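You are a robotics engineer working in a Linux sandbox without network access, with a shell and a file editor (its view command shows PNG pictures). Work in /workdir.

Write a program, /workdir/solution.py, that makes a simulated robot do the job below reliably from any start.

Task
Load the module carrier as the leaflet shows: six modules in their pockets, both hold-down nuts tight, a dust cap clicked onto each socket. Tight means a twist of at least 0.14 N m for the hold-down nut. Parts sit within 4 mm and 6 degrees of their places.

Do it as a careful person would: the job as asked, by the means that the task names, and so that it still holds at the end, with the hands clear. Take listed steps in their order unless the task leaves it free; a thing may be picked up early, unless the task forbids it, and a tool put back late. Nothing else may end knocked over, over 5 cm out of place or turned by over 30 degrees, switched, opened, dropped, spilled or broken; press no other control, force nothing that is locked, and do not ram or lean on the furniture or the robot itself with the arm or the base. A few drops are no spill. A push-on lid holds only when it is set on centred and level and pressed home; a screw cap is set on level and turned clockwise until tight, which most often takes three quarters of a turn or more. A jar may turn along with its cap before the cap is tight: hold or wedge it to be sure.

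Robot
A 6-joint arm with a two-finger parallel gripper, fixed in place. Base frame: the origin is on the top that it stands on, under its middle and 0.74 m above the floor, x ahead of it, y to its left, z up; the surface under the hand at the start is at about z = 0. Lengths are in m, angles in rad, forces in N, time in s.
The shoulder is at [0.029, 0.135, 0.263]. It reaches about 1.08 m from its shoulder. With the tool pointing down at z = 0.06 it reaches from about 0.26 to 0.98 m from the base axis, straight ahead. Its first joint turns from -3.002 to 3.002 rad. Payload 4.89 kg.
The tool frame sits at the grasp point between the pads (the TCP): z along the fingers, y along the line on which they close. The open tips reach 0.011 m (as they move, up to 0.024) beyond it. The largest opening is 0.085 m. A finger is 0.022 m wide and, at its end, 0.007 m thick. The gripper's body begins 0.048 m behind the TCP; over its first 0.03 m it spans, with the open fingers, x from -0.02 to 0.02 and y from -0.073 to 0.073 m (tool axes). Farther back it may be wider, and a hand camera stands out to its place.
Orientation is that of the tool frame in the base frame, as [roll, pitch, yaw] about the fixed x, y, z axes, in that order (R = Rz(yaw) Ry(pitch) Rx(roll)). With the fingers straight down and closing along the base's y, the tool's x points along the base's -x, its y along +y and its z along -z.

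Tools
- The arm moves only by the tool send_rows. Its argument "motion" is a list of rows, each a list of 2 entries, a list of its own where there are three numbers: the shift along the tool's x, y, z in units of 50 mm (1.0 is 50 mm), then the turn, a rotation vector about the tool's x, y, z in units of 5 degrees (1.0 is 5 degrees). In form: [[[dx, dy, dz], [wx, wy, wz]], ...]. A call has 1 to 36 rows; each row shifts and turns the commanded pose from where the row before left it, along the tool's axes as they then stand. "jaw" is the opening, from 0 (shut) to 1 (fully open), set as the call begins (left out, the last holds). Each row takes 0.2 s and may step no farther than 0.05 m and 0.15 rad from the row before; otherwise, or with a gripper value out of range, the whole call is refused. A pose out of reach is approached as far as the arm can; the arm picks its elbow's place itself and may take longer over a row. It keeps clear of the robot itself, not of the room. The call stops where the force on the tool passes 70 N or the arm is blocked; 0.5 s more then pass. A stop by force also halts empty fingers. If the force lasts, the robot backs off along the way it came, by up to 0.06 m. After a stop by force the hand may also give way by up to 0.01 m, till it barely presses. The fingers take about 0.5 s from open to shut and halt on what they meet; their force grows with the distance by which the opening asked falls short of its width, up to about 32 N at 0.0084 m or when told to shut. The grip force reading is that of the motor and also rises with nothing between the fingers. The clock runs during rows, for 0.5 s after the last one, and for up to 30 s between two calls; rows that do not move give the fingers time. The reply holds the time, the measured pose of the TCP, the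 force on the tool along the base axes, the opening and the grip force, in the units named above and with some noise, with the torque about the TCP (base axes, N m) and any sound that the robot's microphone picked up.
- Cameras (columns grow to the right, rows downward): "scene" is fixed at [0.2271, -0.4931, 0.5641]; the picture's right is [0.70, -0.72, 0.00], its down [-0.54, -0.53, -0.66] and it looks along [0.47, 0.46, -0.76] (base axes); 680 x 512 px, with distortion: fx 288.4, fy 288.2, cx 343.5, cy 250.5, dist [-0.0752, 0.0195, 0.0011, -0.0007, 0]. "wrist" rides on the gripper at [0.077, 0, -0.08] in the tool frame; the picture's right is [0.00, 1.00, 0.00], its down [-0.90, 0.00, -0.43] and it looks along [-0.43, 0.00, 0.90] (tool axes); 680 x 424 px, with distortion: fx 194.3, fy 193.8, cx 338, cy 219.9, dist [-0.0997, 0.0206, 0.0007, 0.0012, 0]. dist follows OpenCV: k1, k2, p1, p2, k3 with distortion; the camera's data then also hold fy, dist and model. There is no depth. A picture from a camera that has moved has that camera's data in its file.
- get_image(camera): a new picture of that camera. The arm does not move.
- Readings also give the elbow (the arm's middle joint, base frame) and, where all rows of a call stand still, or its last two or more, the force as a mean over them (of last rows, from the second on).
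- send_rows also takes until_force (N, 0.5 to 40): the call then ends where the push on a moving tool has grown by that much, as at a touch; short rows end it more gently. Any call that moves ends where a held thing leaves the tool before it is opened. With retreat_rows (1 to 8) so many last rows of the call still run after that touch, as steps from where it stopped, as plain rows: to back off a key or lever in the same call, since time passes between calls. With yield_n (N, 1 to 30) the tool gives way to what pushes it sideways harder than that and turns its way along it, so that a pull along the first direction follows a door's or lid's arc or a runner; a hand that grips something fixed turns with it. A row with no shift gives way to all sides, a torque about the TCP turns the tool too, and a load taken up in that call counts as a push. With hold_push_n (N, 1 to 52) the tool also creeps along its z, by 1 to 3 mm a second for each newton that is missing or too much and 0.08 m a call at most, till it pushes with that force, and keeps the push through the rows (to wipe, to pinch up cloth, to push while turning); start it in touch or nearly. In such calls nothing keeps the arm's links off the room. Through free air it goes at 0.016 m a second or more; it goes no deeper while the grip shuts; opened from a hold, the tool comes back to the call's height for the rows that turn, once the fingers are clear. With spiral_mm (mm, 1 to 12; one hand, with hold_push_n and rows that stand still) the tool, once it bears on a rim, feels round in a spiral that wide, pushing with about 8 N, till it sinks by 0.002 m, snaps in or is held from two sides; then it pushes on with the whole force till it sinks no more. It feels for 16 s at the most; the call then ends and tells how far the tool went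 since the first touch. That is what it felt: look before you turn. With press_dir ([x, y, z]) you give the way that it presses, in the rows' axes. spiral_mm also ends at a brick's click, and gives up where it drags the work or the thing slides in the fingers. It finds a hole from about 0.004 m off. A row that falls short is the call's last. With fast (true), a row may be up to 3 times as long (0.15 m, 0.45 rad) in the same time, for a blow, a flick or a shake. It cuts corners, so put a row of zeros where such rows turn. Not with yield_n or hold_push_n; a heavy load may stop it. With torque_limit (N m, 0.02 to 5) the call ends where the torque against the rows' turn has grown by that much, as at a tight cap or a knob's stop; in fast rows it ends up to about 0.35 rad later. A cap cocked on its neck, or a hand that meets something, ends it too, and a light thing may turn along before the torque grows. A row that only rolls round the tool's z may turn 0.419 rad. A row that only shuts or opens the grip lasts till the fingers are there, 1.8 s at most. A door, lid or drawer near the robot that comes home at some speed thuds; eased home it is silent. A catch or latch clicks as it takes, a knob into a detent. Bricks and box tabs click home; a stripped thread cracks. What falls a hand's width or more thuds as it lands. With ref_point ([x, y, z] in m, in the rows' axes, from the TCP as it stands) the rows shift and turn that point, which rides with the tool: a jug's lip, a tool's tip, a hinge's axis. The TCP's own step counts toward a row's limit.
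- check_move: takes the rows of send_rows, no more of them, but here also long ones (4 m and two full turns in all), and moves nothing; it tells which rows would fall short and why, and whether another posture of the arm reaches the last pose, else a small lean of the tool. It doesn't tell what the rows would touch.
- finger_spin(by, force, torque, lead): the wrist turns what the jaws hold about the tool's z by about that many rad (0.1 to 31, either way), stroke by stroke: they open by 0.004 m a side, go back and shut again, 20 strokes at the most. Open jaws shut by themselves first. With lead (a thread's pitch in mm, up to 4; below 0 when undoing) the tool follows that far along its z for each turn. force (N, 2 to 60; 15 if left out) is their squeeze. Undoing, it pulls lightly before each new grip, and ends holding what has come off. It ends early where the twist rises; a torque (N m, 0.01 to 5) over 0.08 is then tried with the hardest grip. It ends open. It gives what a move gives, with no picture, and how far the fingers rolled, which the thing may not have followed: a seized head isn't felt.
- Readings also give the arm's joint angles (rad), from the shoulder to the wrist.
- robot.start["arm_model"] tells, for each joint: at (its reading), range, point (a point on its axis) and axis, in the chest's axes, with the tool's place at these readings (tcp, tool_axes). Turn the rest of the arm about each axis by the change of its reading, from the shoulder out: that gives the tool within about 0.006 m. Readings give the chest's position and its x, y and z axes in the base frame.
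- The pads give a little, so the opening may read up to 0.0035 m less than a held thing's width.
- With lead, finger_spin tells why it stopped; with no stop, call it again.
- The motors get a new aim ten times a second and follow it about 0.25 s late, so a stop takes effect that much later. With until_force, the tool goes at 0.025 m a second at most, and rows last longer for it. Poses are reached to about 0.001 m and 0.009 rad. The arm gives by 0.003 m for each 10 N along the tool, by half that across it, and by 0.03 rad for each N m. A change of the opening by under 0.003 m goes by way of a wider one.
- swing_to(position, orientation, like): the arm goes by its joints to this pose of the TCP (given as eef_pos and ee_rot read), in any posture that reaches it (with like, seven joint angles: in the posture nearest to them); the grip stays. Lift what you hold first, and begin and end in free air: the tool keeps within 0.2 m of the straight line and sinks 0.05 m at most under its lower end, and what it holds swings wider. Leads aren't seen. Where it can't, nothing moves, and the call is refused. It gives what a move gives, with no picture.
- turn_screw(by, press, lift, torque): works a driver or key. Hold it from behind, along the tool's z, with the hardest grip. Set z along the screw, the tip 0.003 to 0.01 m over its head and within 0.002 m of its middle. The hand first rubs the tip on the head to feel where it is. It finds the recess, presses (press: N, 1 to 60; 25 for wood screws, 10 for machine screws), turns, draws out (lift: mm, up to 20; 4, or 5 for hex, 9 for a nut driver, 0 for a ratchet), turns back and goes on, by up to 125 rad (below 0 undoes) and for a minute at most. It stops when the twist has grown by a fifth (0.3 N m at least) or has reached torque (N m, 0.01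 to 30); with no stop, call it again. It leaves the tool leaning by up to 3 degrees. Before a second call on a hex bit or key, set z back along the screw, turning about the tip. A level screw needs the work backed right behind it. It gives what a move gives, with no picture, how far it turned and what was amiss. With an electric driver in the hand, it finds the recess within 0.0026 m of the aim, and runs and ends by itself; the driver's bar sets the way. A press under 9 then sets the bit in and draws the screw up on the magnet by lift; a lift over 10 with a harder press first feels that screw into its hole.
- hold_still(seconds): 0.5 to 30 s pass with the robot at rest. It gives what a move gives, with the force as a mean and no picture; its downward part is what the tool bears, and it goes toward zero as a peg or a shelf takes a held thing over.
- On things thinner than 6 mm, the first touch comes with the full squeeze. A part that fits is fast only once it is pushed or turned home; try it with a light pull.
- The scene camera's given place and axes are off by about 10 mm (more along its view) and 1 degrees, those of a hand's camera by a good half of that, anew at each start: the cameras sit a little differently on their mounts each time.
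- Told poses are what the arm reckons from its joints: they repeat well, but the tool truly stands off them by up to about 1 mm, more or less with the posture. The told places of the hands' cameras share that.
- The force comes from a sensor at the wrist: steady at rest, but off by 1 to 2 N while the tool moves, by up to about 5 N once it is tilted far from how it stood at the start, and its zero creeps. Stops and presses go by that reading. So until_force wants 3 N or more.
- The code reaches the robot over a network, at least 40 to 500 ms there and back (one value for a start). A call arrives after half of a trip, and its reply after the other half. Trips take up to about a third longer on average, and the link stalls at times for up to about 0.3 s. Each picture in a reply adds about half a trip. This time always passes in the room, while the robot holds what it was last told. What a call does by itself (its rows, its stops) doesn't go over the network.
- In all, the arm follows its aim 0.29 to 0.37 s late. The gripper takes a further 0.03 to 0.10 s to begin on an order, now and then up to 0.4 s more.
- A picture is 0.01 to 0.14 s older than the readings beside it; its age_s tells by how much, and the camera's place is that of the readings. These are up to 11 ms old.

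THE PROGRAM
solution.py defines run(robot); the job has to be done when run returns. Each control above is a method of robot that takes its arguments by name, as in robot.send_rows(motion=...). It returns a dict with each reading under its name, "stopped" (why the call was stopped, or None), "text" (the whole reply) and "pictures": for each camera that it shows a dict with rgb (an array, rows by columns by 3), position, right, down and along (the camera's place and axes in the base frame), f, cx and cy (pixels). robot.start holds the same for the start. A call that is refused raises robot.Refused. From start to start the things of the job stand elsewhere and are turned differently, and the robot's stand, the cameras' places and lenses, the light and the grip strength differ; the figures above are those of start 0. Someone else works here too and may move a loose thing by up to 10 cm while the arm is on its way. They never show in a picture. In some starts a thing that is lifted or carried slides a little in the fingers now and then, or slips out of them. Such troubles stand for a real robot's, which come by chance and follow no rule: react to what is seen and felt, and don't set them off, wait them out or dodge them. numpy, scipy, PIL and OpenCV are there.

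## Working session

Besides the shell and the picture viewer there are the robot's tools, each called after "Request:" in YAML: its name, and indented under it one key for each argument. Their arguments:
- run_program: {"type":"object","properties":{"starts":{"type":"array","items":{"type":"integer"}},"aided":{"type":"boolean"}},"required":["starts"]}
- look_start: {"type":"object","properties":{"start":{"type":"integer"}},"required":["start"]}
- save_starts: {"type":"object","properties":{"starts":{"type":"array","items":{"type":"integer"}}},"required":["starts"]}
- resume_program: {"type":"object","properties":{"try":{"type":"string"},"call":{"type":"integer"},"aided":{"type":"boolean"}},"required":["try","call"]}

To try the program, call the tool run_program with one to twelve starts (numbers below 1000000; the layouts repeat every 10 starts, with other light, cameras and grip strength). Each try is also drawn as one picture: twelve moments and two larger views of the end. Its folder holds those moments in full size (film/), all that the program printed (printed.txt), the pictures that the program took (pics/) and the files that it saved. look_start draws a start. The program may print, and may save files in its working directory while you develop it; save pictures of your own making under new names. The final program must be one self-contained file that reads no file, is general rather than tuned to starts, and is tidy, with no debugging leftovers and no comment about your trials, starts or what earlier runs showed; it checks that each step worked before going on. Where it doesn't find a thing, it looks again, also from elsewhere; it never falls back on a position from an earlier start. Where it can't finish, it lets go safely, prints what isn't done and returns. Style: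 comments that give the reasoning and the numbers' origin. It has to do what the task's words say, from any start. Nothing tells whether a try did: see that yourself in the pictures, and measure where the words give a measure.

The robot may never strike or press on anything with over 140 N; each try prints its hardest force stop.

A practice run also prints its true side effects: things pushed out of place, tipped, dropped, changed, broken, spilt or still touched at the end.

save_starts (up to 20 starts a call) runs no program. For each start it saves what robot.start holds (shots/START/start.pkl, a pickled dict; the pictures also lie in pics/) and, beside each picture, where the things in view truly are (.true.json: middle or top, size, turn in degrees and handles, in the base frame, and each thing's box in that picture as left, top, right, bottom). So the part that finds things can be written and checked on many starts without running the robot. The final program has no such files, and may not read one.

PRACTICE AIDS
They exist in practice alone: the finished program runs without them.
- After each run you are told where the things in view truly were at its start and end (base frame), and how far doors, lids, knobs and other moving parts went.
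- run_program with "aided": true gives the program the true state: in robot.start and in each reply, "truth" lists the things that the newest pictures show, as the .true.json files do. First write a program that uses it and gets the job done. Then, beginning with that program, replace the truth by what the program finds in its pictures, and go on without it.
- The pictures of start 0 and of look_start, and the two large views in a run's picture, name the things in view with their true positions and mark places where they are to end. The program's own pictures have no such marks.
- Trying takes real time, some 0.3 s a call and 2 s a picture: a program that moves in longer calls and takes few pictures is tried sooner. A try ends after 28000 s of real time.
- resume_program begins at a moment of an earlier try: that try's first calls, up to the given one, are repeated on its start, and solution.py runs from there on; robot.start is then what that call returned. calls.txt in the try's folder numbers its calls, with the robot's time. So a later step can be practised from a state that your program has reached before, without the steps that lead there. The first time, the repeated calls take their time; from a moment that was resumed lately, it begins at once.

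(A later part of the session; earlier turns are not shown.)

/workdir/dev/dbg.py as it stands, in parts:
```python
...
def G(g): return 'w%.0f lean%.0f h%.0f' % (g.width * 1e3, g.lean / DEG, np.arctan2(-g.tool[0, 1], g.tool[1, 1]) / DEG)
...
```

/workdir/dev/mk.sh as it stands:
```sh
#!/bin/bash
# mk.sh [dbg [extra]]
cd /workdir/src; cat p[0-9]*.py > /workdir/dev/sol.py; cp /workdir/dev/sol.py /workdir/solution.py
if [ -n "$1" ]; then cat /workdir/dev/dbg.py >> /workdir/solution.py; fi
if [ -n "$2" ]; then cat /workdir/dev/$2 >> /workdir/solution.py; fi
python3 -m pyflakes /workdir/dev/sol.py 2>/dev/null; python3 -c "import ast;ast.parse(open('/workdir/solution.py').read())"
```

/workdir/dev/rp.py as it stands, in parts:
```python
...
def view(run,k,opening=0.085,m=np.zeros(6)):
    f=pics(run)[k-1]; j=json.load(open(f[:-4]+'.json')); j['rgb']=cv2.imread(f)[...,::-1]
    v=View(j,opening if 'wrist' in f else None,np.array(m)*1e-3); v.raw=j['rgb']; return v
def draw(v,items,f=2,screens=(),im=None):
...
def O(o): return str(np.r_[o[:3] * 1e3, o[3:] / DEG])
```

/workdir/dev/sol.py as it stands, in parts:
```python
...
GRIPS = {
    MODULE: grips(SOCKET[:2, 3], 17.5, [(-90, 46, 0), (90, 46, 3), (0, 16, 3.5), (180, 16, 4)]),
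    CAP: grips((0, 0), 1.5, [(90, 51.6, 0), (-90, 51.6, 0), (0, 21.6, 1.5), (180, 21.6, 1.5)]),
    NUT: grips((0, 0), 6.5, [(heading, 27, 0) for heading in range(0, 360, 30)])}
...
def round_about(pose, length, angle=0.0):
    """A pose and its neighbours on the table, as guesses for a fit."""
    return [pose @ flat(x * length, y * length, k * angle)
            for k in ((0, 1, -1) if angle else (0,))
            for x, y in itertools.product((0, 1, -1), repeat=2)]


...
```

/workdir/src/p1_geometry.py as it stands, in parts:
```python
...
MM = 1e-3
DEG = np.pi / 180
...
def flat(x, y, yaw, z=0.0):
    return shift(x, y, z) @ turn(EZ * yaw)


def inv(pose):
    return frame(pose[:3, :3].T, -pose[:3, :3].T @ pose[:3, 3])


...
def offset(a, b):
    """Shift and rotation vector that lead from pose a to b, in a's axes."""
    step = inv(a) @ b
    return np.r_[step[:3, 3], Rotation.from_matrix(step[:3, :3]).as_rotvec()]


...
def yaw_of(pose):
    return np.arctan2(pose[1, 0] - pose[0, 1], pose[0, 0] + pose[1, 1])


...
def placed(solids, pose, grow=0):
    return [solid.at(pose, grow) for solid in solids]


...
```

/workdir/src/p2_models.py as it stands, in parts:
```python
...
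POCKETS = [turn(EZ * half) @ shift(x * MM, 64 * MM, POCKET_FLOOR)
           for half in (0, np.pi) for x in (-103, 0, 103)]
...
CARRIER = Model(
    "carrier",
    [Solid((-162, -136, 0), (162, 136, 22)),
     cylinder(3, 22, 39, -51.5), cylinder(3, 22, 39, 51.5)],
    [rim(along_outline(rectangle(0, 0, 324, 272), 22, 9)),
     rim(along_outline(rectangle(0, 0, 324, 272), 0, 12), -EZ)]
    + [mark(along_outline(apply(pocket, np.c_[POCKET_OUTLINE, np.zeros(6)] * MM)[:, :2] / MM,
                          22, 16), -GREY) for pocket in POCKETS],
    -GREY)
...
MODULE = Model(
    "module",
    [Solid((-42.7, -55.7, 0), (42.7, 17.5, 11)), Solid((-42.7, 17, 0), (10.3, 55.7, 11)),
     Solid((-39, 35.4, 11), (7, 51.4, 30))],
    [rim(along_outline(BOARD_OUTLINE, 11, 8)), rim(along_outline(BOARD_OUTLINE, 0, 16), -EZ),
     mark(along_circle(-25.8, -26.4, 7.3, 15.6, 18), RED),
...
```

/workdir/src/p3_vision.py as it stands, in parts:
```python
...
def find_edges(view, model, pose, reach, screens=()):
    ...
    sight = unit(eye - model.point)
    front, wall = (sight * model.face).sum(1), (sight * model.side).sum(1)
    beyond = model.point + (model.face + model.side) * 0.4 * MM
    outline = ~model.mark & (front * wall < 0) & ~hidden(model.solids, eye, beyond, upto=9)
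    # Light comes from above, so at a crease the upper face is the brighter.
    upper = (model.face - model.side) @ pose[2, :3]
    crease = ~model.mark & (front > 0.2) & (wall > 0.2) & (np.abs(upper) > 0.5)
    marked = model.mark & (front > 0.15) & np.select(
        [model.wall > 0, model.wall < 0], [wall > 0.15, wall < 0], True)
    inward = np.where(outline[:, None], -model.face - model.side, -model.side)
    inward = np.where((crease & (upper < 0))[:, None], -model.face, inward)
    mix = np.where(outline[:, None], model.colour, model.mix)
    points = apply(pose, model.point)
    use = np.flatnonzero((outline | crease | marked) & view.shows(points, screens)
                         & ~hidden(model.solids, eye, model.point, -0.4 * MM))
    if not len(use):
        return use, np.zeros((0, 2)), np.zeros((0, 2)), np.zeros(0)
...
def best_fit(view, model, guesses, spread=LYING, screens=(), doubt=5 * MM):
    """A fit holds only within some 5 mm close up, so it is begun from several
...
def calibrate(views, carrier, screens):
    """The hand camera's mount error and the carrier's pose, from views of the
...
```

```bash
cd /workdir && cat src/p7_job.py; cat dev/dbg.py; cat dev/rp.py
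```

```text
# ----------------------------------------------------------------- the job

CARRY_HEIGHT = 0.066  # just clear of the loaded carrier, so that a slip is a short fall
TWIST = 0.2  # N m: the 0.14 that is asked, and a margin for the wrist sensor


class Held:
    """A part in the fingers; pose is in the tool frame."""

    def __init__(self, part, grip, pose):
        self.model, self.grip, self.pose, self.origin = part.model, grip, pose, part.pose

    def points(self):
        return apply(self.pose, self.model.point[::4])


class Job:
    def __init__(self, robot):
        self.robot = robot
        self.arm = Arm(robot)
        self.scene = Scene(robot, self.arm)
        self.held = None

    # Choosing a part and a grip

    def can_take(self, part, grip, but=None):
        tool, balls = part.pose @ grip.tool, hand_balls(grip.width + FINGER_PLAY)
        poses = [tool @ shift(0, 0, -back) for back in (0, 0.015, 0.04, 0.07)]
        low = self.scene.low(part.pose, but or part) + placed(part.model.solids, part.pose) + [TABLE]
        return fits(poses, balls, self.scene.tall, low) and self.arm.reaches(tool, balls)

    def can_put(self, goal, grip, but=None):
        tool, balls = goal @ grip.tool, hand_balls(grip.width + FINGER_PLAY)
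        poses = [shift(0, 0, rise) @ tool for rise in (0, 0.015, CARRY_HEIGHT - goal[2, 3])]
        low = self.scene.low(goal, but) + [TABLE]
        return (fits(poses + [tool @ APPROACH], balls, self.scene.tall, low)
                and self.arm.reaches(tool, balls))

    def endings(self, place):
        """(cost, grip, turn) for the ways to put a part in its place, best first.
        The camera sees most when it stands over the carrier."""
        seat, found = place.pose(self.scene.carrier), []
        for grip in GRIPS[place.model]:
            if abs(grip.lean) < UPRIGHT:
                tools = [(seat @ same @ grip.tool, same) for same in SAME[place.model]]
                options = [(grip.cost + 20 * apart(tool @ MOUNT, self.scene.carrier)
                            + 0.1 * abs(stance(tool)[5]), grip, same) for tool, same in tools]
                found += sorted(options, key=lambda option: option[0])[:4]
        return sorted(found, key=lambda option: option[0])

    def free_spots(self, part):
        """Clear spots on the table within easy reach, the nearest first."""
        scene = self.scene
        outline = cv2.convexHull(np.float32(scene.table))
        spots = grid(scene.carrier[:2, 3], 0.6, 0.02)
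        spots = spots[np.abs(np.linalg.norm(spots - SHOULDER[:2], axis=1) - 0.58) < 0.24]
        for solid in scene.low(but=part) + scene.tall + STAND:
            spots = spots[solid.distance(np.c_[spots, 0 * spots[:, 0] + 0.01]) > part.model.radius + 0.02]
        spots = [spot for spot in spots if cv2.pointPolygonTest(outline, tuple(spot), True) > -0.01]
        return sorted(spots, key=lambda spot: np.linalg.norm(spot - part.pose[:2, 3]))

    def parking(self, part, grip, next_grips):
        """A pose on the table at which the part can go from this grip to one of the next."""
        for spot in self.free_spots(part)[:40:4]:
            for yaw in (0, 1, -1, 2, -2, 3, -3, 4, -4, 5, -5, 6):
                goal = flat(*spot, yaw_of(part.pose) + yaw * 30 * DEG)
                if self.can_put(goal, grip, part) and any(
                        self.can_take(Part(part.model, goal), other, part) for other in next_grips):
                    return goal
        return None

    def plan(self, parts, place):
        """The easiest (part, grip, turn, parking pose). A part goes straight to
        its place if one grip suits both ends, and else by way of the table."""
        seat = place.pose(self.scene.carrier)
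        endings = self.endings(place)
        can_put = functools.cache(lambda k: self.can_put(seat @ endings[k][2], endings[k][1]))
        can_take = functools.cache(self.can_take)
        options = []
        for part in parts:
            ways = [(cost, grip, k) for k, (cost, grip, _) in enumerate(endings)]
            ways += [(endings[0][0] + 8 + grip.cost, grip, None) for grip in GRIPS[part.model]]
            for cost, grip, k in ways:
                # The grip that the hand already stands over keeps a lead.
                ready = self.arm.near(part.pose @ grip.tool @ APPROACH, 0.02, 0.2)
                options.append((cost + apart(part.pose, seat) - 1.5 * ready, part, grip, k))
        for _, part, grip, k in sorted(options, key=lambda option: option[0]):
            if k is not None:
                if can_put(k) and can_take(part, grip):
                    return part, grip, endings[k][2], None
            elif can_take(part, grip):
                good = itertools.islice(filter(can_put, range(len(endings))), 4)
                goal = self.parking(part, grip, [endings[k][1] for k in good])
                if goal is not None:
                    return part, grip, None, goal
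        return None

    # Picking up

    def go(self, pose, opening=None):
        load = self.held.points() if self.held else ()
        self.arm.travel(pose, self.scene.tall, self.scene.low(), load, opening)

    def approach(self, place):
        """Stand over a part that a fresh picture shows where it was expected."""
        scene, looked_at = self.scene, None
        for _ in range(10):
            if not any(part.model is place.model for part in scene.loose):
                scene.survey()
            parts = [part for part in scene.loose if part.model is place.model]
            if not parts:
                raise Trouble(f"no {place.model.name} was found")
            plan = self.plan(parts, place)
            if plan is None:
                raise Trouble(f"no {place.model.name} can be gripped")
            part, grip = plan[:2]
            above = part.pose @ grip.tool @ APPROACH
            if looked_at is grip.width and self.arm.near(above, 0.02, 0.2):
                return plan
            self.go(above, grip.width + FINGER_PLAY)
            scene.notice(scene.picture(), part.pose[:2, 3], 0.16)
            looked_at = grip.width
        raise Trouble(f"the {place.model.name} does not stay put")

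    def take(self, part, grip):
        arm, scene = self.arm, self.scene
        tool = part.pose @ grip.tool
        arm.move(tool @ shift(0, 0, -0.04))
        if arm.feel(tool, 7)[0]:
            raise Trouble(f"the fingers met something on the way to the {part.model.name}")
        arm.jaws(0)
        # The pads give, so the opening reads up to 3.5 mm under the width.
        if not -4.5 * MM < arm.opening - grip.width < 2.5 * MM:
            raise Trouble(f"the fingers missed the {part.model.name}")
        view = scene.picture()
        pose, score = best_fit(view, part.model, round_about(part.pose, 3 * MM), screens=scene.leaflet)
        if score < FOUND:
            raise Trouble(f"the {part.model.name} does not show between the fingers")
        if part.model is NUT:
            pose = flat(*pose[:2, 3], yaw_of(part.pose), pose[2, 3])
        scene.loose.remove(part)
        self.held = Held(part, grip, inv(arm.tool) @ pose)
        # Under the stand's plate there is room for a small lift only.
        balls = hand_balls(grip.width, self.held.points())
        rises = [rise for rise in (CARRY_HEIGHT - pose[2, 3], 0.03)
                 if fits([shift(0, 0, rise) @ arm.tool], balls, scene.tall, [TABLE])]
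        arm.move(shift(0, 0, max(rises + [0.012])) @ arm.tool, 0.015)

    # Putting down

    def check_hold(self, view):
        """Measure the part in the fingers. The pads fix it along their line and
        keep it square; it can only slide between them and sag about that line."""
        held, tool = self.held, self.arm.tool
        if self.arm.opening < held.grip.width - 5 * MM:
            raise Trouble(f"the {held.model.name} slipped out of the fingers")
        pose, pinch = tool @ held.pose, np.abs(held.pose[1, :3]).round()
        spread = np.r_[np.where(pinch, 0.5 * MM, 8 * MM), np.where(pinch, 0.2, 0.01)]
        guesses = [shift(0, 0, -slide * MM) @ tool @ turn(EY * sag * DEG) @ held.pose
                   for sag in (0, 8, -8, 16, -16) for slide in (0, 4, 8, 12)]
        seen, score = best_fit(view, held.model, guesses, spread, self.scene.leaflet)
        if score < FOUND:
            raise Trouble(f"the {held.model.name} does not show between the fingers")
        # Depth is this fit's weak side, so small changes are not believed.
        change = offset(pose, seen)
        if np.linalg.norm(change[:3]) > 2.2 * MM or np.linalg.norm(change[3:]) > SAG[held.model]:
            held.pose = inv(tool) @ seen

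    def hover(self, goal, mouth, aim):
        """Bring the held part to just above the mouth of a goal; aim measures the goal anew."""
        arm, held = self.arm, self.held
        self.go(shift(0, 0, CARRY_HEIGHT - goal[2, 3]) @ goal @ inv(held.pose))
        for _ in range(5):
            view = self.scene.picture()
            self.check_hold(view)
            goal = aim(view, placed(held.model.solids, arm.tool @ held.pose))
            above = shift(0, 0, mouth + 6 * MM) @ goal @ inv(held.pose)
            if arm.near(above, 2 * MM, 1.5 * DEG):
                return goal
            if not fits([above], hand_balls(arm.opening), self.scene.tall, self.scene.low(goal)):
                raise Trouble(f"the {held.model.name} hangs too crooked to be put in")
            # First across, then down, so that it stays clear of its neighbours.
            across = shift(0, 0, max(0, (arm.tool @ held.pose - goal)[2, 3] - mouth - 6 * MM)) @ above
            arm.follow(arm.line(across, 0.02) + arm.line(above, 0.02, across))
        raise Trouble(f"the {held.model.name} does not hang still")

    def lower(self, goal, mouth):
        """Set the held part down by touch; tells how far above the goal it stopped."""
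        arm, tool = self.arm, goal @ inv(self.held.pose)
        arm.move(shift(0, 0, mouth + 3 * MM) @ tool)
        arm.feel(shift(0, 0, -3 * MM) @ tool, 5)
        return arm.tool[2, 3] - tool[2, 3]

    def search(self):
        """Press lightly and feel round in a small spiral until the part sinks."""
        return self.arm.send([STILL] * 3, hold_push_n=10, spiral_mm=3,
                             press_dir=(-self.arm.tool[2, :3]).tolist())

    def let_go(self):
        width, self.held = self.held.grip.width, None
        self.arm.jaws(width + FINGER_PLAY)
        self.arm.move(self.arm.tool @ APPROACH, 0.015)

    def park(self, goal):
        self.hover(goal, 0.004, lambda view, screens: goal)
        self.lower(goal, 0.004)
        part = Part(self.held.model, goal)
        self.let_go()
        self.scene.loose.append(part)

    def put(self, place, same):
        scene = self.scene
        for _ in range(3):
            goal = self.hover(place.pose(scene.carrier) @ same, place.mouth,
                              lambda view, screens: scene.aim(view, place, screens) @ same)
            short = self.lower(goal, place.mouth)
            if short > 3 * MM and place.model is not MODULE:
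                self.search()
                short = (self.arm.tool @ self.held.pose - goal)[2, 3]
            if short < 3 * MM:
                return self.let_go()
            self.arm.move(shift(0, 0, place.mouth + 6 * MM - short) @ self.arm.tool, 0.01)
        raise Trouble(f"{place.name} does not go in")

    def confirm(self, view, place):
        """Whether the part shows in its place, and how it sits there."""
        scene = self.scene
        seat = place.pose(scene.carrier)
        pose, score = best_fit(view, place.model, [shift(0, 0, z * MM) @ seat for z in (0, 4, 8, -4)],
                               FREE, scene.screens(but=place))
        return score > FOUND, offset(seat, pose)

    def tighten(self, place):
        arm, scene = self.arm, self.scene
        seat = place.pose(scene.carrier)
        upright = [grip for grip in GRIPS[NUT] if grip.lean == 0]
        grip = min(upright, key=lambda grip: abs(stance(seat @ grip.tool)[5] + 0.5))
        self.go(seat @ grip.tool @ APPROACH, grip.width + FINGER_PLAY)
        scene.track_carrier(scene.picture(), scene.screens())
        tool = place.pose(scene.carrier) @ grip.tool
        arm.move(tool @ shift(0, 0, -0.03))
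        if arm.feel(tool, 7)[0]:
            raise Trouble("the fingers met something on the way to the nut")
        for _ in range(6):
            reply = arm.read(self.robot.finger_spin(by=20, force=15, torque=TWIST, lead=1.0))
            if reply["stopped"]:
                break
        arm.move(arm.tool @ APPROACH, 0.015)
        place.seat = shift(0, 0, -NUT_START) @ place.seat

    def fill(self, place):
        for _ in range(4):
            part, grip, same, parking = self.approach(place)
            self.take(part, grip)
            if parking is None:
                break
            self.park(parking)
        self.put(place, same)
        place.filled = True
        if place.model is NUT:
            self.tighten(place)
        self.confirm(self.scene.picture(), place)

    def do(self):
        self.scene.get_bearings()
        self.scene.survey()
        for place in self.scene.places:
            self.fill(place)


def run(robot):
    job = Job(robot)
    try:
        job.do()
    except Trouble as trouble:
        print("Not done:", trouble)


# ---- development tracing (not part of the final program)
import time, traceback
np.set_printoptions(precision=1, suppress=True, linewidth=250)
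class Spy:
    def __init__(s, r): s.r = r; s.start = r.start; s.Refused = r.Refused; s.truth = []; s.n = 0; s.clock = 0; s.pic = 0
    def __getattr__(s, k):
        f = getattr(s.r, k)
        def g(**kw):
            r = f(**kw); s.n += 1
            if 'truth' in r and k == 'get_image': s.truth = r['truth']
            if k == 'get_image': s.pic += 1
            s.clock = r.get('clock', s.clock)
            if k == 'finger_spin' or 'spiral_mm' in kw or 'hold_push_n' in kw: log('   ', k, ' | '.join(l for l in r['text'].split('\n') if not l.startswith(('chest', 'elbow', 'joint', 'clock', 'ee_rot'))))
            elif r.get('stopped') or r.get('heard'): log('   stop', str(r.get('stopped'))[:60], r.get('heard', ''), r.get('ft_force'))
            return r
        return g
LOG = open('log.txt', 'w')
def log(*a): print('%3d %4.0f p%d' % (SPY.n, SPY.clock, SPY.pic), *a, file=LOG, flush=True)
def P(p): return '(%.4f %.4f %.4f y%.1f t%.1f)' % (*p[:3, 3], yaw_of(p) / DEG, tilt_of(p) / DEG)
def O(o): return str(np.r_[o[:3] * 1e3, o[3:] / DEG])
MID = {'module': 0.015, 'cap': 0.0107, 'nut': 0.0113, 'carrier': 0.02}
def truth(model, pose):
    key = {'module': 'control', 'cap': 'cap', 'nut': 'nut', 'carrier': 'carrier'}[model.name]
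    c = apply(pose, EZ * MID[model.name]); T = [a for a in SPY.truth if key in a['name']]
    if not T: return ''
    a = min(T, key=lambda a: np.linalg.norm(c - a['centre'])); per = {'module': 360, 'nut': 1e-3}.get(model.name, 180)
    return 'err %s yaw %.1f truetilt %s' % ((c - a['centre']) * 1e3, (yaw_of(pose) / DEG - a['yaw'] + per / 2) % per - per / 2, a['tilt'])
def trace(cls, name, after):
    if not hasattr(cls, name): return
    f = getattr(cls, name)
    def g(self, *a, **k):
        t = time.process_time()
        try: r = f(self, *a, **k)
        except Trouble as e:
            if not getattr(e, 'seen', 0): log('!!', name, e); e.seen = 1
            raise
        m = after(self, r, *a, **k); t = time.process_time() - t
        if m is not None: log(name, m, '[%.1fs]' % t if t > 1.5 else '')
        return r
    setattr(cls, name, g)
def G(g): return 'w%.0f lean%.0f h%.0f' % (g.width * 1e3, g.lean / DEG, np.arctan2(-g.tool[0, 1], g.tool[1, 1]) / DEG)
SC = []
_bf = best_fit
def best_fit(*a, **k):
    r = _bf(*a, **k); SC.append(r); return r
trace(Scene, 'find_carrier', lambda s, r: P(s.carrier) + ' %.2f' % SC[-1][1])
trace(Scene, 'find_leaflet', lambda s, r, v: P(r @ shift(0, .0965, 0)) + ' views %d' % len(v))
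trace(Scene, 'stand_leaflet', lambda s, r, p: P(p @ shift(0, .0965, 0)))
trace(Scene, 'calibrate', lambda s, r: '%s %s %s' % (s.mount_error * 1e3, P(s.carrier), truth(CARRIER, s.carrier)))
trace(Scene, 'notice', lambda s, r, *a: ''.join(sorted(p.model.name[0] for p in s.loose)))
trace(Scene, 'survey', lambda s, r: ' '.join(p.model.name[0] + '(%.3f %.3f)' % tuple(p.pose[:2, 3]) for p in s.loose))
trace(Scene, 'track_carrier', lambda s, r, *a: P(s.carrier) + ' %.2f' % SC[-1][1])
trace(Scene, 'aim', lambda s, r, v, pl, sc: (P(r) + ' %.2f ' % SC[-1][1] + truth(MODULE, pl.under.pose(s.carrier))) if pl.under else None)
trace(Job, 'plan', lambda s, r, *a: 'none' if r is None else '%s %s %s %s %s' % (r[0].model.name, P(r[0].pose), G(r[1]), 'park ' + P(r[3]) if r[3] is not None else '', truth(r[0].model, r[0].pose)))
trace(Job, 'take', lambda s, r, p, g: 'held-nominal %s %.2f op %.4f' % (O(offset(inv(g.tool), s.held.pose)), SC[-1][1], s.arm.opening))
trace(Job, 'check_hold', lambda s, r, v: 'seen-held %s %.2f held-nominal %s %s' % (O(offset(s.arm.tool @ s.held.pose, SC[-1][0])), SC[-1][1], O(offset(inv(s.held.grip.tool), s.held.pose)), truth(s.held.model, s.arm.tool @ s.held.pose)))
trace(Job, 'lower', lambda s, r, *a: 'short %.1f' % (r * 1e3))
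trace(Job, 'confirm', lambda s, r, v, pl: '%s %s %s %.2f %s' % (pl.name, r if isinstance(r, (bool, np.bool_)) else r[0], O(offset(pl.pose(s.scene.carrier), SC[-1][0])), SC[-1][1], truth(pl.model, pl.pose(s.scene.carrier))))
trace(Job, 'fill', lambda s, r, pl: '======== ' + pl.name)
for _n in ('recover', 'drag', 'park', 'tighten', 'inspect'): trace(Job, _n, lambda s, r, *a: str(r))
trace(Arm, 'travel', lambda s, r, *a, **k: None)
_run = run
def run(robot):
    global SPY
    SPY = Spy(robot)
    try: _run(SPY)
    except Exception: log(traceback.format_exc()); print(traceback.format_exc()[-600:])
    log('end')
import os; os.environ['OMP_NUM_THREADS']='1'
from sol import *
import glob,json
from v0 import grid as G, crop
np.set_printoptions(precision=2,suppress=True,linewidth=200)
def pics(run): 
    d=glob.glob(f'../runs/{run:03d}_*')[0]
    return sorted(f for f in glob.glob(d+'/pics/*.png') if not os.path.basename(f).startswith('000'))
def view(run,k,opening=0.085,m=np.zeros(6)):
    f=pics(run)[k-1]; j=json.load(open(f[:-4]+'.json')); j['rgb']=cv2.imread(f)[...,::-1]
    v=View(j,opening if 'wrist' in f else None,np.array(m)*1e-3); v.raw=j['rgb']; return v
def draw(v,items,f=2,screens=(),im=None):
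    if im is None: im=cv2.resize(np.clip(v.rgb*1.2,0,255).astype(np.uint8),None,fx=f,fy=f,interpolation=cv2.INTER_CUBIC)
    for model,pose in items:
        use,found,normal,w=find_edges(v,model,pose,2,screens)
        px=v.project(apply(pose,model.point[use]))
        for p,q,n,ww in zip(px,found,normal,w):
            ok=ww>0 and abs((q-p)@n)<0.8
            cv2.circle(im,tuple(np.round(((p+.5)*f-.5)*16).astype(int)),20,(0,0,255) if ok else (255,0,255),-1,cv2.LINE_AA,4)
    return im
def O(o): return str(np.r_[o[:3] * 1e3, o[3:] / DEG])
```

View /workdir/start0/pics/000_scene.png

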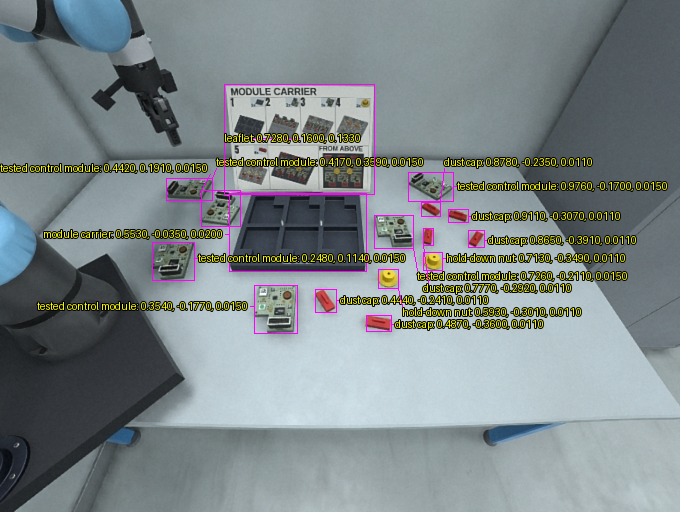

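```bash
cd /workdir && ls runs; cat runs/008*/log.txt | cut -c1-220; cat dev/t4.py; cat dev/v0.py
```

```text
002_start0
003_start10
004_start10
005_start10
006_start10
007_start9
008_start0
  5    6 p3 find_carrier (0.5561 -0.0335 0.0000 y134.9 t0.0) 0.96 
  7   12 p4 find_leaflet (0.7344 0.1697 0.0000 y-45.0 t0.0) views 4 [4.3s]
  7   12 p4 stand_leaflet (0.7344 0.1697 0.0000 y-45.0 t0.0) 
 15   31 p8 calibrate [-6.4 -2.7 -2.3 -6.2  6.8  3. ] (0.5533 -0.0351 0.0000 y134.9 t0.0) err [ 0.3 -0.1  0. ] yaw -0.1 truetilt 0 
 15   31 p8 stand_leaflet (0.7344 0.1647 0.0000 y-45.0 t0.0) 
 15   31 p8 notice cmm [2.2s]
 15   31 p8 notice ccccmmmmnn [2.6s]
 15   31 p8 notice ccccmmmmnn [1.9s]
 15   31 p8 notice ccccmmmmnn [2.3s]
 18   51 p10 notice ccccccmmmmmnn [1.8s]
 20   60 p11 notice ccccccmmmmmmnn [2.3s]
 20   60 p11 survey m(0.442 0.191) m(0.248 0.115) m(0.352 -0.176) m(0.977 -0.170) c(0.777 -0.291) c(0.878 -0.235) c(0.911 -0.308) m(0.420 0.360) m(0.725 -0.212) n(0.592 -0.300) n(0.712 -0.349) c(0.486 -0.358) c(0.443 -0.
 20   60 p11 plan module (0.4423 0.1906 0.0000 y-56.0 t0.0) w46 lean0 h90  err [ 0.3 -0.4  0. ] yaw -1.0 truetilt 0 
 22   68 p12 notice ccccccmmmmmmnn 
 22   68 p12 plan module (0.4422 0.1909 0.0000 y-55.9 t0.0) w46 lean0 h90  err [ 0.2 -0.1  0. ] yaw -0.9 truetilt 0 
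 27   77 p13 take held-nominal [-0.2 -0.8  0.8 -0.3 -0.4  0.1] 0.84 op 0.0459 
 29   79 p14 check_hold seen-held [ 0.  -0.2  0.3 -0.7  0.  -0.1] 0.89 held-nominal [-0.2 -0.8  0.8 -0.3 -0.4  0.1] err [-0.1  0.9 -0.1] yaw -0.4 truetilt 0 
 29   79 p14 track_carrier (0.5523 -0.0353 0.0000 y-45.2 t0.0) 0.96 
 31   81 p15 check_hold seen-held [-0.  -0.3  0.2 -0.9 -0.  -0. ] 0.85 held-nominal [-0.2 -0.8  0.8 -0.3 -0.4  0.1] err [ 0.4  0.5 -0.4] yaw 0.0 truetilt 0 
 31   81 p15 track_carrier (0.5522 -0.0350 0.0000 y-45.2 t0.0) 0.89 
 33   84 p15    stop stopped in row 6: the force on the tool changed by as much a  [-0.7, 0.3, 0.8]
 33   84 p15 lower short -0.4 
 36   87 p16 confirm module 1 True [-0.2 -0.6  0.3 -2.5  0.1 -0.3] 0.82 err [ 0.   0.1 -0. ] yaw -0.2 truetilt 0 
 36   87 p16 fill ======== module 1 
 36   87 p16 plan module (0.7246 -0.2118 0.0000 y138.0 t0.0) w46 lean0 h90  err [-1.4 -0.8 -0. ] yaw -0.0 truetilt 0 
 38   94 p17 notice ccccccmmmmmnn 
 38   94 p17 plan module (0.7261 -0.2117 0.0000 y138.0 t0.0) w46 lean0 h90  err [ 0.1 -0.7  0. ] yaw 0.0 truetilt 0 
 43  103 p18 take held-nominal [-0.   0.1  0.5 -0.4  0.1  0.5] 0.85 op 0.0459 
 45  109 p19 check_hold seen-held [ 0.  0.  0.  0. -0. -0.] 0.82 held-nominal [-0.1 -0.2  0.4 -1.5  0.2  0.4] err [0.1 0.4 0.3] yaw -0.1 truetilt 0 
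 45  109 p19 track_carrier (0.5526 -0.0347 0.0000 y-45.0 t0.0) 0.91 
 47  111 p20 check_hold seen-held [-0.  -0.   0.1 -0.1  0.   0.1] 0.86 held-nominal [-0.1 -0.2  0.4 -1.5  0.2  0.4] err [0.1 0.1 0.1] yaw -0.1 truetilt 1 
 47  111 p20 track_carrier (0.5525 -0.0350 0.0000 y-45.1 t0.0) 0.72 
 49  115 p20    stop stopped in row 6: the force on the tool changed by as much a  [-0.4, 0.3, 1.0]
 49  115 p20 lower short -0.8 
 52  118 p21 confirm module 2 True [ 0.9  0.   0.3 -2.5 -0.9 -0.2] 0.72 err [-1.2  0.3 -0. ] yaw -0.1 truetilt 0 
 52  118 p21 fill ======== module 2 [1.6s]
 52  118 p21 plan module (0.9765 -0.1697 0.0000 y-2.7 t0.0) w46 lean0 h90  err [0.5 0.3 0. ] yaw -0.7 truetilt 0 
 54  124 p22 notice ccccccmmmmnn 
 54  124 p22 plan module (0.9761 -0.1706 0.0000 y-2.5 t0.0) w46 lean0 h90  err [ 0.1 -0.6  0. ] yaw -0.5 truetilt 0 
 59  132 p23 take held-nominal [-0.2  0.4 -0.6  0.  -0.1  0.3] 0.84 op 0.0459 
 61  136 p24 check_hold seen-held [-0.  -0.1 -0.  -0.9  0.1 -0.2] 0.80 held-nominal [-0.2  0.4 -0.6  0.  -0.1  0.3] err [-0.2  1.  -0.5] yaw -0.2 truetilt 0 
 61  136 p24 track_carrier (0.5531 -0.0338 0.0000 y-44.9 t0.0) 0.81 
 63  138 p25 check_hold seen-held [-0.  -0.1 -0.  -0.9  0.  -0.2] 0.83 held-nominal [-0.2  0.4 -0.6  0.  -0.1  0.3] err [0.3 0.4 0.2] yaw -0.7 truetilt 0 
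 63  138 p25 track_carrier (0.5530 -0.0342 0.0000 y-45.0 t0.0) 0.68 
 65  141 p25    stop stopped in row 6: the force on the tool changed by as much a  [-0.3, -0.4, 1.6]
 65  141 p25 lower short -0.1 
 68  144 p26 confirm module 3 True [ 0.4 -0.4  0.2 -3.   0.4 -0.1] 0.84 err [-0.9  0.2 -0. ] yaw 0.0 truetilt 0 
 68  144 p26 fill ======== module 3 
 68  144 p26 plan module (0.3518 -0.1757 0.0000 y136.3 t0.0) w46 lean0 h90  err [-2.2  1.3  0. ] yaw -1.7 truetilt 0 
 70  151 p27 notice ccccccmmmnn 
 70  151 p27 plan module (0.3551 -0.1778 0.0000 y137.2 t0.0) w46 lean0 h90  err [ 1.1 -0.8  0. ] yaw -0.8 truetilt 0 
 75  160 p28 take held-nominal [-0.2 -0.2 -0.6 -0.1 -0.   0.2] 0.86 op 0.0459 
 77  162 p29 check_hold seen-held [-0.  -0.2  0.3 -0.1  0.2 -0. ] 0.86 held-nominal [-0.2 -0.2 -0.6 -0.1 -0.   0.2] err [ 0.7 -1.  -0. ] yaw -0.9 truetilt 0 
 77  162 p29 track_carrier (0.5542 -0.0354 0.0000 y-45.2 t0.0) 0.83 
 79  164 p30 check_hold seen-held [-0.  -0.2  0.3 -0.3  0.2  0.1] 0.93 held-nominal [-0.2 -0.2 -0.6 -0.1 -0.   0.2] err [ 0.6 -0.9 -0.2] yaw -0.4 truetilt 0 
 79  164 p30 track_carrier (0.5542 -0.0356 0.0000 y-45.1 t0.0) 0.79 
 81  168 p30    stop stopped in row 6: the force on the tool changed by as much a  [-0.5, -0.2, 0.7]
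 81  168 p30 lower short -0.1 
 84  171 p31 confirm module 4 True [ 0.2 -1.1  0.5 -2.3 -0.3 -0.1] 0.79 err [ 0.5 -0.7 -0. ] yaw -0.1 truetilt 0 
 84  171 p31 fill ======== module 4 
 84  171 p31 plan module (0.4174 0.3594 0.0000 y40.3 t0.0) w46 lean0 h90  err [0.4 0.4 0. ] yaw -0.7 truetilt 0 
 87  180 p32 notice ccccccmmnn 
 87  180 p32 plan module (0.4167 0.3589 0.0000 y40.2 t0.0) w46 lean0 h90  err [-0.3 -0.1  0. ] yaw -0.8 truetilt 0 
 92  189 p33 take held-nominal [-0.4 -0.2 -0.8  0.1  0.1  0.1] 0.85 op 0.0459 
 95  198 p34 check_hold seen-held [-0.  -0.   0.3 -0.1  0.  -0.1] 0.87 held-nominal [-0.4 -0.2 -0.8  0.1  0.1  0.1] err [ 0.7 -0.3 -0.1] yaw -0.1 truetilt 0 
 95  198 p34 track_carrier (0.5541 -0.0358 0.0000 y-45.1 t0.0) 0.86 
 97  200 p35 check_hold seen-held [-0.   0.   0.3  0.1  0.1 -0.1] 0.90 held-nominal [-0.4 -0.2 -0.8  0.1  0.1  0.1] err [ 0.6 -0.9  0.3] yaw -0.1 truetilt 0 
 97  200 p35 track_carrier (0.5542 -0.0363 0.0000 y-45.1 t0.0) 0.64 
 99  204 p35    stop stopped in row 6: the force on the tool changed by as much a  [-0.1, 0.3, -0.1]
 99  204 p35 lower short 0.2 
102  207 p36 confirm module 5 True [-0.9 -0.9  0.7 -2.7  0.7 -0.1] 0.79 err [-0.1 -0.6 -0. ] yaw -0.1 truetilt 0 
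102  207 p36 fill ======== module 5 
102  207 p36 plan module (0.2484 0.1155 0.0000 y140.8 t0.0) w46 lean-30 h90  err [0.4 1.5 0. ] yaw -0.2 truetilt 0 
104  211 p37 notice ccccccmnn 
104  211 p37 plan module (0.2487 0.1141 0.0000 y140.9 t0.0) w46 lean-30 h90  err [0.7 0.1 0. ] yaw -0.1 truetilt 0 
109  220 p38 take held-nominal [-0.4  0.1 -0.2 -0.1  0.2  0.5] 0.55 op 0.0459 
111  223 p39 check_hold seen-held [ 0.  -0.  -0.1 -0.  -0.1 -0. ] 0.61 held-nominal [-0.4  0.1 -0.2 -0.1  0.2  0.5] err [ 1.  -1.  -0.8] yaw 0.1 truetilt 0 
111  223 p39 track_carrier (0.5540 -0.0374 0.0000 y-44.9 t0.0) 0.83 
113  225 p40 check_hold seen-held [ 0.1  0.3 -0.4  0.2 -0.2 -0.2] 0.69 held-nominal [-0.4  0.1 -0.2 -0.1  0.2  0.5] err [ 1.2 -0.4  0.3] yaw 0.1 truetilt 0 
113  225 p40 track_carrier (0.5549 -0.0391 0.0000 y-45.3 t0.0) 0.69 
115  228 p40    stop stopped in row 3: the force on the tool changed by as much a  [-2.2, 0.3, -0.7]
115  228 p40 lower short 16.6 
118  231 p41 check_hold seen-held [ 0.1 -0.2  0.4 -0.6 -0.2 -0.3] 0.58 held-nominal [-0.4  0.1 -0.2 -0.1  0.2  0.5] err [ 0.1 -0.7 -0.9] yaw -0.3 truetilt 1 
118  231 p41 track_carrier (0.5540 -0.0375 0.0000 y-45.0 t0.0) 0.84 
120  234 p42 check_hold seen-held [ 0.  -0.   0.2 -0.5 -0.1 -0.2] 0.68 held-nominal [-0.4  0.1 -0.2 -0.1  0.2  0.5] err [ 0.1 -0.4 -1. ] yaw -0.3 truetilt 1 
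120  234 p42 track_carrier (0.5530 -0.0362 0.0000 y-45.0 t0.0) 0.77 
122  238 p42    stop stopped in row 6: the force on the tool changed by as much a  [-1.2, 0.8, 1.2]
122  238 p42 lower short -0.2 
125  241 p43 confirm module 6 True [ 0.3 -0.4 -0.9 -0.5 -0.6 -0.2] 0.66 err [-0.2 -0.7 -0. ] yaw 0.0 truetilt 0 
125  241 p43 fill ======== module 6 [3.7s]
125  241 p43 plan nut (0.5923 -0.3002 0.0000 y0.0 t0.0) w27 lean0 h-90  err [-0.7  0.8  0.3] yaw -0.0 truetilt 0 
127  245 p44 notice ccccccnn 
127  245 p44 plan nut (0.5938 -0.3007 0.0000 y0.0 t0.0) w27 lean0 h-90  err [0.8 0.3 0.3] yaw -0.0 truetilt 0 
132  253 p45 take held-nominal [0.5 0.2 0.4 0.1 0.  0.1] 0.87 op 0.0264 
134  261 p46 check_hold seen-held [ 0. -0.  0.  0. -0. -0.] 0.68 held-nominal [  0.3   0.4   3.4 -13.6  -0.3   0.1] err [ 2.9 -1.8  2.5] yaw -0.0 truetilt 0 
134  261 p46 track_carrier (0.5531 -0.0356 0.0000 y-45.1 t0.0) 0.88 
136  263 p47 check_hold seen-held [ 0. -0.  0. -0.  0. -0.] 0.71 held-nominal [ 0.5  0.6  0.7  0.2 -0.2  0.1] err [ 0.6 -0.6  0.7] yaw -0.0 truetilt 14 
136  263 p47 track_carrier (0.5529 -0.0357 0.0000 y-45.0 t0.0) 0.87 
138  266 p48 check_hold seen-held [ 0. -0.  0.  0. -0.  0.] 0.78 held-nominal [  0.4   0.5   3.8 -14.3  -0.4   0.1] err [ 2.4 -2.   3.4] yaw 0.0 truetilt 0 
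138  266 p48 track_carrier (0.5530 -0.0358 0.0000 y-45.0 t0.0) 0.85 
140  268 p49 check_hold seen-held [ 0. -0.  0. -0. -0. -0.] 0.75 held-nominal [ 0.5  0.7  0.7  0.  -0.2  0.1] err [-0.2 -0.7  0.3] yaw 0.0 truetilt 14 
140  268 p49 track_carrier (0.5530 -0.0355 0.0000 y-45.0 t0.0) 0.87 
142  270 p50 check_hold seen-held [ 0. -0.  0. -0. -0.  0.] 0.72 held-nominal [  0.6  -1.2   1.  -25.9  -0.3   0. ] err [ 2.7 -2.4  0.1] yaw 0.0 truetilt 1 
142  270 p50 track_carrier (0.5530 -0.0358 0.0000 y-45.0 t0.0) 0.86 
143  273 p50 !! fill the nut does not hang still
143  273 p50 end
import os; os.environ['OMP_NUM_THREADS']='1'
from sol import *
from v0 import load
import time
np.set_printoptions(precision=2,suppress=True,linewidth=200)
for run in ('003_start10','002_start0'):
    S=load(f'../runs/{run}/shots.pkl')
    print(run,[(k,tuple(np.round(v['position'],2))) for k,v in S.items()][:0], list(S))
    V={k:View(v,v['tool']['opening']) for k,v in S.items() if 'scene' not in k}
    for names in (['car0','car1','car2','car3'],['carn0','carn1','carn2','carn3'],['car0','car1','car2','car3','carn0','carn1','carn2','carn3'],['car0','car2','carn1','carn3']):
        if not all(n in V for n in names): continue
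        t=time.time()
        m,C=calibrate([V[n] for n in names],flat(0.56,-0.03,-43*DEG),[])
        print(names,m*1e3,C[:2,3]*1e3,yaw_of(C)/DEG,'%.1fs'%(time.time()-t),[round(fit(V[n],CARRIER,C)[1],2) for n in names])
import numpy as np, cv2, pickle
from scipy.spatial.transform import Rotation as Rot
class Cam:
    def __init__(s,pic,corr=np.zeros(6)):
        s.pic=pic; s.rgb=pic['rgb']
        R0=np.array([pic['right'],pic['down'],pic['along']]).T
        u,_,vt=np.linalg.svd(R0); s.R0=u@vt; s.t0=np.array(pic['position'],float)
        s.f=np.array([pic['f'],pic.get('fy',pic['f'])]); s.c=np.array([pic['cx'],pic['cy']]); s.d=np.array(pic['dist'])
        s.set(corr)
    def set(s,corr):
        s.R=s.R0@Rot.from_rotvec(corr[3:6]).as_matrix(); s.t=s.t0+s.R0@corr[:3]
    def proj(s,P):
        Q=(np.asarray(P)-s.t)@s.R; z=np.maximum(Q[...,2],1e-4)
        x,y=Q[...,0]/z,Q[...,1]/z; r2=x*x+y*y; k1,k2,p1,p2,k3=s.d
        g=1+r2*(k1+r2*(k2+r2*k3))
        return np.stack([x*g+2*p1*x*y+p2*(r2+2*x*x),y*g+p1*(r2+2*y*y)+2*p2*x*y],-1)*s.f+s.c
    def ray(s,uv):
        K=np.array([[s.f[0],0,s.c[0]],[0,s.f[1],s.c[1]],[0,0,1]])
        n=cv2.undistortPointsIter(np.array(uv,float).reshape(-1,1,2),K,s.d,None,None,(3,50,1e-9)).reshape(-1,2)
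        return np.c_[n,np.ones(len(n))]@s.R.T
    def hit(s,uv,z):
        d=s.ray(uv); return s.t+d*((z-s.t[2])/d[:,2])[:,None]
    def ortho(s,c,yaw,z,hw,hh,res):
        xs=np.arange(-hw,hw+1e-9,res); ys=np.arange(hh,-hh-1e-9,-res); X,Y=np.meshgrid(xs,ys)
        co,si=np.cos(yaw),np.sin(yaw)
        P=np.stack([c[0]+co*X-si*Y,c[1]+si*X+co*Y,X*0+z],-1); uv=s.proj(P).astype(np.float32)
        return cv2.remap(s.rgb,uv[...,0],uv[...,1],cv2.INTER_CUBIC)
def load(f): return {s['name']:s for s in pickle.load(open(f,'rb'))}
def grid(ims,n,fn):
    h=max(i.shape[0] for i in ims); w=max(i.shape[1] for i in ims)
    ims=[np.pad(i,((0,h-i.shape[0]),(0,w-i.shape[1]),(0,0))) for i in ims]
    while len(ims)%n: ims.append(ims[0]*0)
    cv2.imwrite(fn,np.vstack([np.hstack(ims[i:i+n]) for i in range(0,len(ims),n)])[...,::-1])
def crop(rgb,c,hw,hh,f):
    x,y=int(c[0]),int(c[1]); im=np.pad(rgb,((300,300),(300,300),(0,0)))[y+300-hh:y+300+hh,x+300-hw:x+300+hw]
    return cv2.resize(im,None,fx=f,fy=f,interpolation=cv2.INTER_CUBIC)
```

```bash
cd /workdir && sed -i 's/22, 16), -GREY) for pocket in POCKETS\]/22, 16), -GREY, -1) for pocket in POCKETS]/' src/p2_models.py && sed -i 's/\[wall > 0.15, wall < 0\], True)/[wall > 0.15, wall < -0.05], True)/' src/p3_vision.py && dev/mk.sh && cd dev && python3 t4.py && cat > t10.py <<'E'
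from rp import *
m=[-6.4,-2.7,-2.3,-6.2,6.8,3.0]
C=flat(0.5533,-0.0351,-45.1*DEG)
# calibration views
V=[view(8,k,0.085,m) for k in (5,6,7,8)]
mm,CC=calibrate(V,C,[]); print(mm*1e3,CC[:2,3],yaw_of(CC)/DEG)
mods=[placed(MODULE.solids,C@p) for p in POCKETS]
ims=[]
for k,n in [(14,0),(15,0),(19,1),(20,1),(24,2),(25,2),(29,3),(30,3),(34,4),(35,4),(39,5),(40,5),(41,5),(42,5),(46,6),(47,6)]:
    v=view(8,k,0.046 if k<45 else .0264,mm*1e3)
    sc=sum(mods[:n],[])
    if k<45:
        g=[g for g in GRIPS[MODULE] if abs(g.lean-(0 if k<38 else -30*DEG))<1e-3][0]
        sc=sc+placed(MODULE.solids,v.tool@inv(g.tool))
    p,s=best_fit(v,CARRIER,round_about(C,6*MM),screens=sc)
    print(k,O(offset(C,p)),round(s,2))
    if k in (35,40): ims.append(draw(v,[(CARRIER,p)],2,sc))
G(ims,1,'/workdir/pics/a.png')
E
python3 t10.py
```

```text
003_start10 [] ['mod0', 'modv0', 'mod1', 'modv1', 'mod2', 'modv2', 'mod3', 'modv3', 'mods0', 'mods1', 'mods2', 'mods3', 'sock0', 'sock1', 'car0', 'carn0', 'car1', 'carn1', 'car2', 'carn2', 'car3', 'carn3', 'cap0', 'cap1', 'cap2', 'cap3', 'caps0', 'caps1', 'nut0', 'nut1', 'nut2', 'nuts', 'jaw1.00', 'jaw0.75', 'jaw0.50', 'jaw0.25', 'jaw0.12', 'jaw0.00', 'plate0', 'plate1', 'plate2', 'plate3', 'plate4', 'scene']
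['car0', 'car1', 'car2', 'car3'] [ 7.81 -1.53  3.21  0.57 10.19 -0.71] [553.05 -35.33] -44.24961604802678 0.2s [1.0, 1.0, 0.98, 0.99]
['carn0', 'carn1', 'carn2', 'carn3'] [ 7.67 -1.67  3.39  0.44 11.05 -1.18] [553.03 -35.5 ] -44.23542283550511 0.2s [0.98, 1.0, 0.92, 0.99]
['car0', 'car1', 'car2', 'car3', 'carn0', 'carn1', 'carn2', 'carn3'] [ 7.77 -1.72  3.34  0.03 10.3   0.38] [553.04 -35.42] -44.31395431021029 0.4s [1.0, 1.0, 0.98, 0.99, 0.98, 1.0, 0.91, 1.0]
['car0', 'car2', 'carn1', 'carn3'] [ 7.94 -1.79  3.3  -0.64  9.19  2.27] [552.91 -35.35] -44.42636414967583 0.2s [1.0, 0.98, 1.0, 1.0]
002_start0 [] ['a', 'mod0', 'mod1', 'mod2', 'mod3', 'modv', 'car0', 'car1', 'car2', 'leaf', 'cap0', 'cap1', 'cap2', 'nut0', 'nut1', 'closed', 'touch']
[-6.64 -2.62 -2.3  -6.05  7.33  3.28] [ 0.55 -0.04] -45.04802623057718
14 [-0.57 -0.98  0.01  0.01  0.01 -0.04] 1.0
15 [-0.8  -0.83  0.04  0.07 -0.02 -0.05] 0.97
19 [-0.78 -0.23  0.05  0.03  0.03  0.04] 0.96
20 [-0.54 -0.4   0.05  0.07 -0.    0.01] 0.7
24 [-0.99  0.77  0.03  0.04  0.09  0.14] 0.83
25 [-0.7   0.49  0.03  0.05  0.02  0.05] 0.77
29 [ 0.86  0.55  0.02 -0.02  0.05 -0.07] 0.96
30 [ 0.85  0.37  0.03 -0.05  0.01 -0.03] 0.91
34 [1.01 0.12 0.04 0.   0.02 0.03] 0.99
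35 [ 1.5  -0.22  0.03 -0.03 -0.01  0.05] 0.73
39 [ 1.81 -1.77  0.01 -0.02 -0.04  0.4 ] 0.79
40 [ 0.35 -2.03  0.    0.01 -0.02  0.05] 0.86
41 [ 2.38 -1.57  0.01 -0.01 -0.03  0.06] 0.79
42 [ 0.27 -1.83  0.    0.01 -0.02 -0.05] 0.85
46 [ 0.41 -0.45  0.06  0.    0.02 -0.02] 1.0
47 [ 0.09 -0.52  0.07  0.    0.03  0.03] 0.96
```

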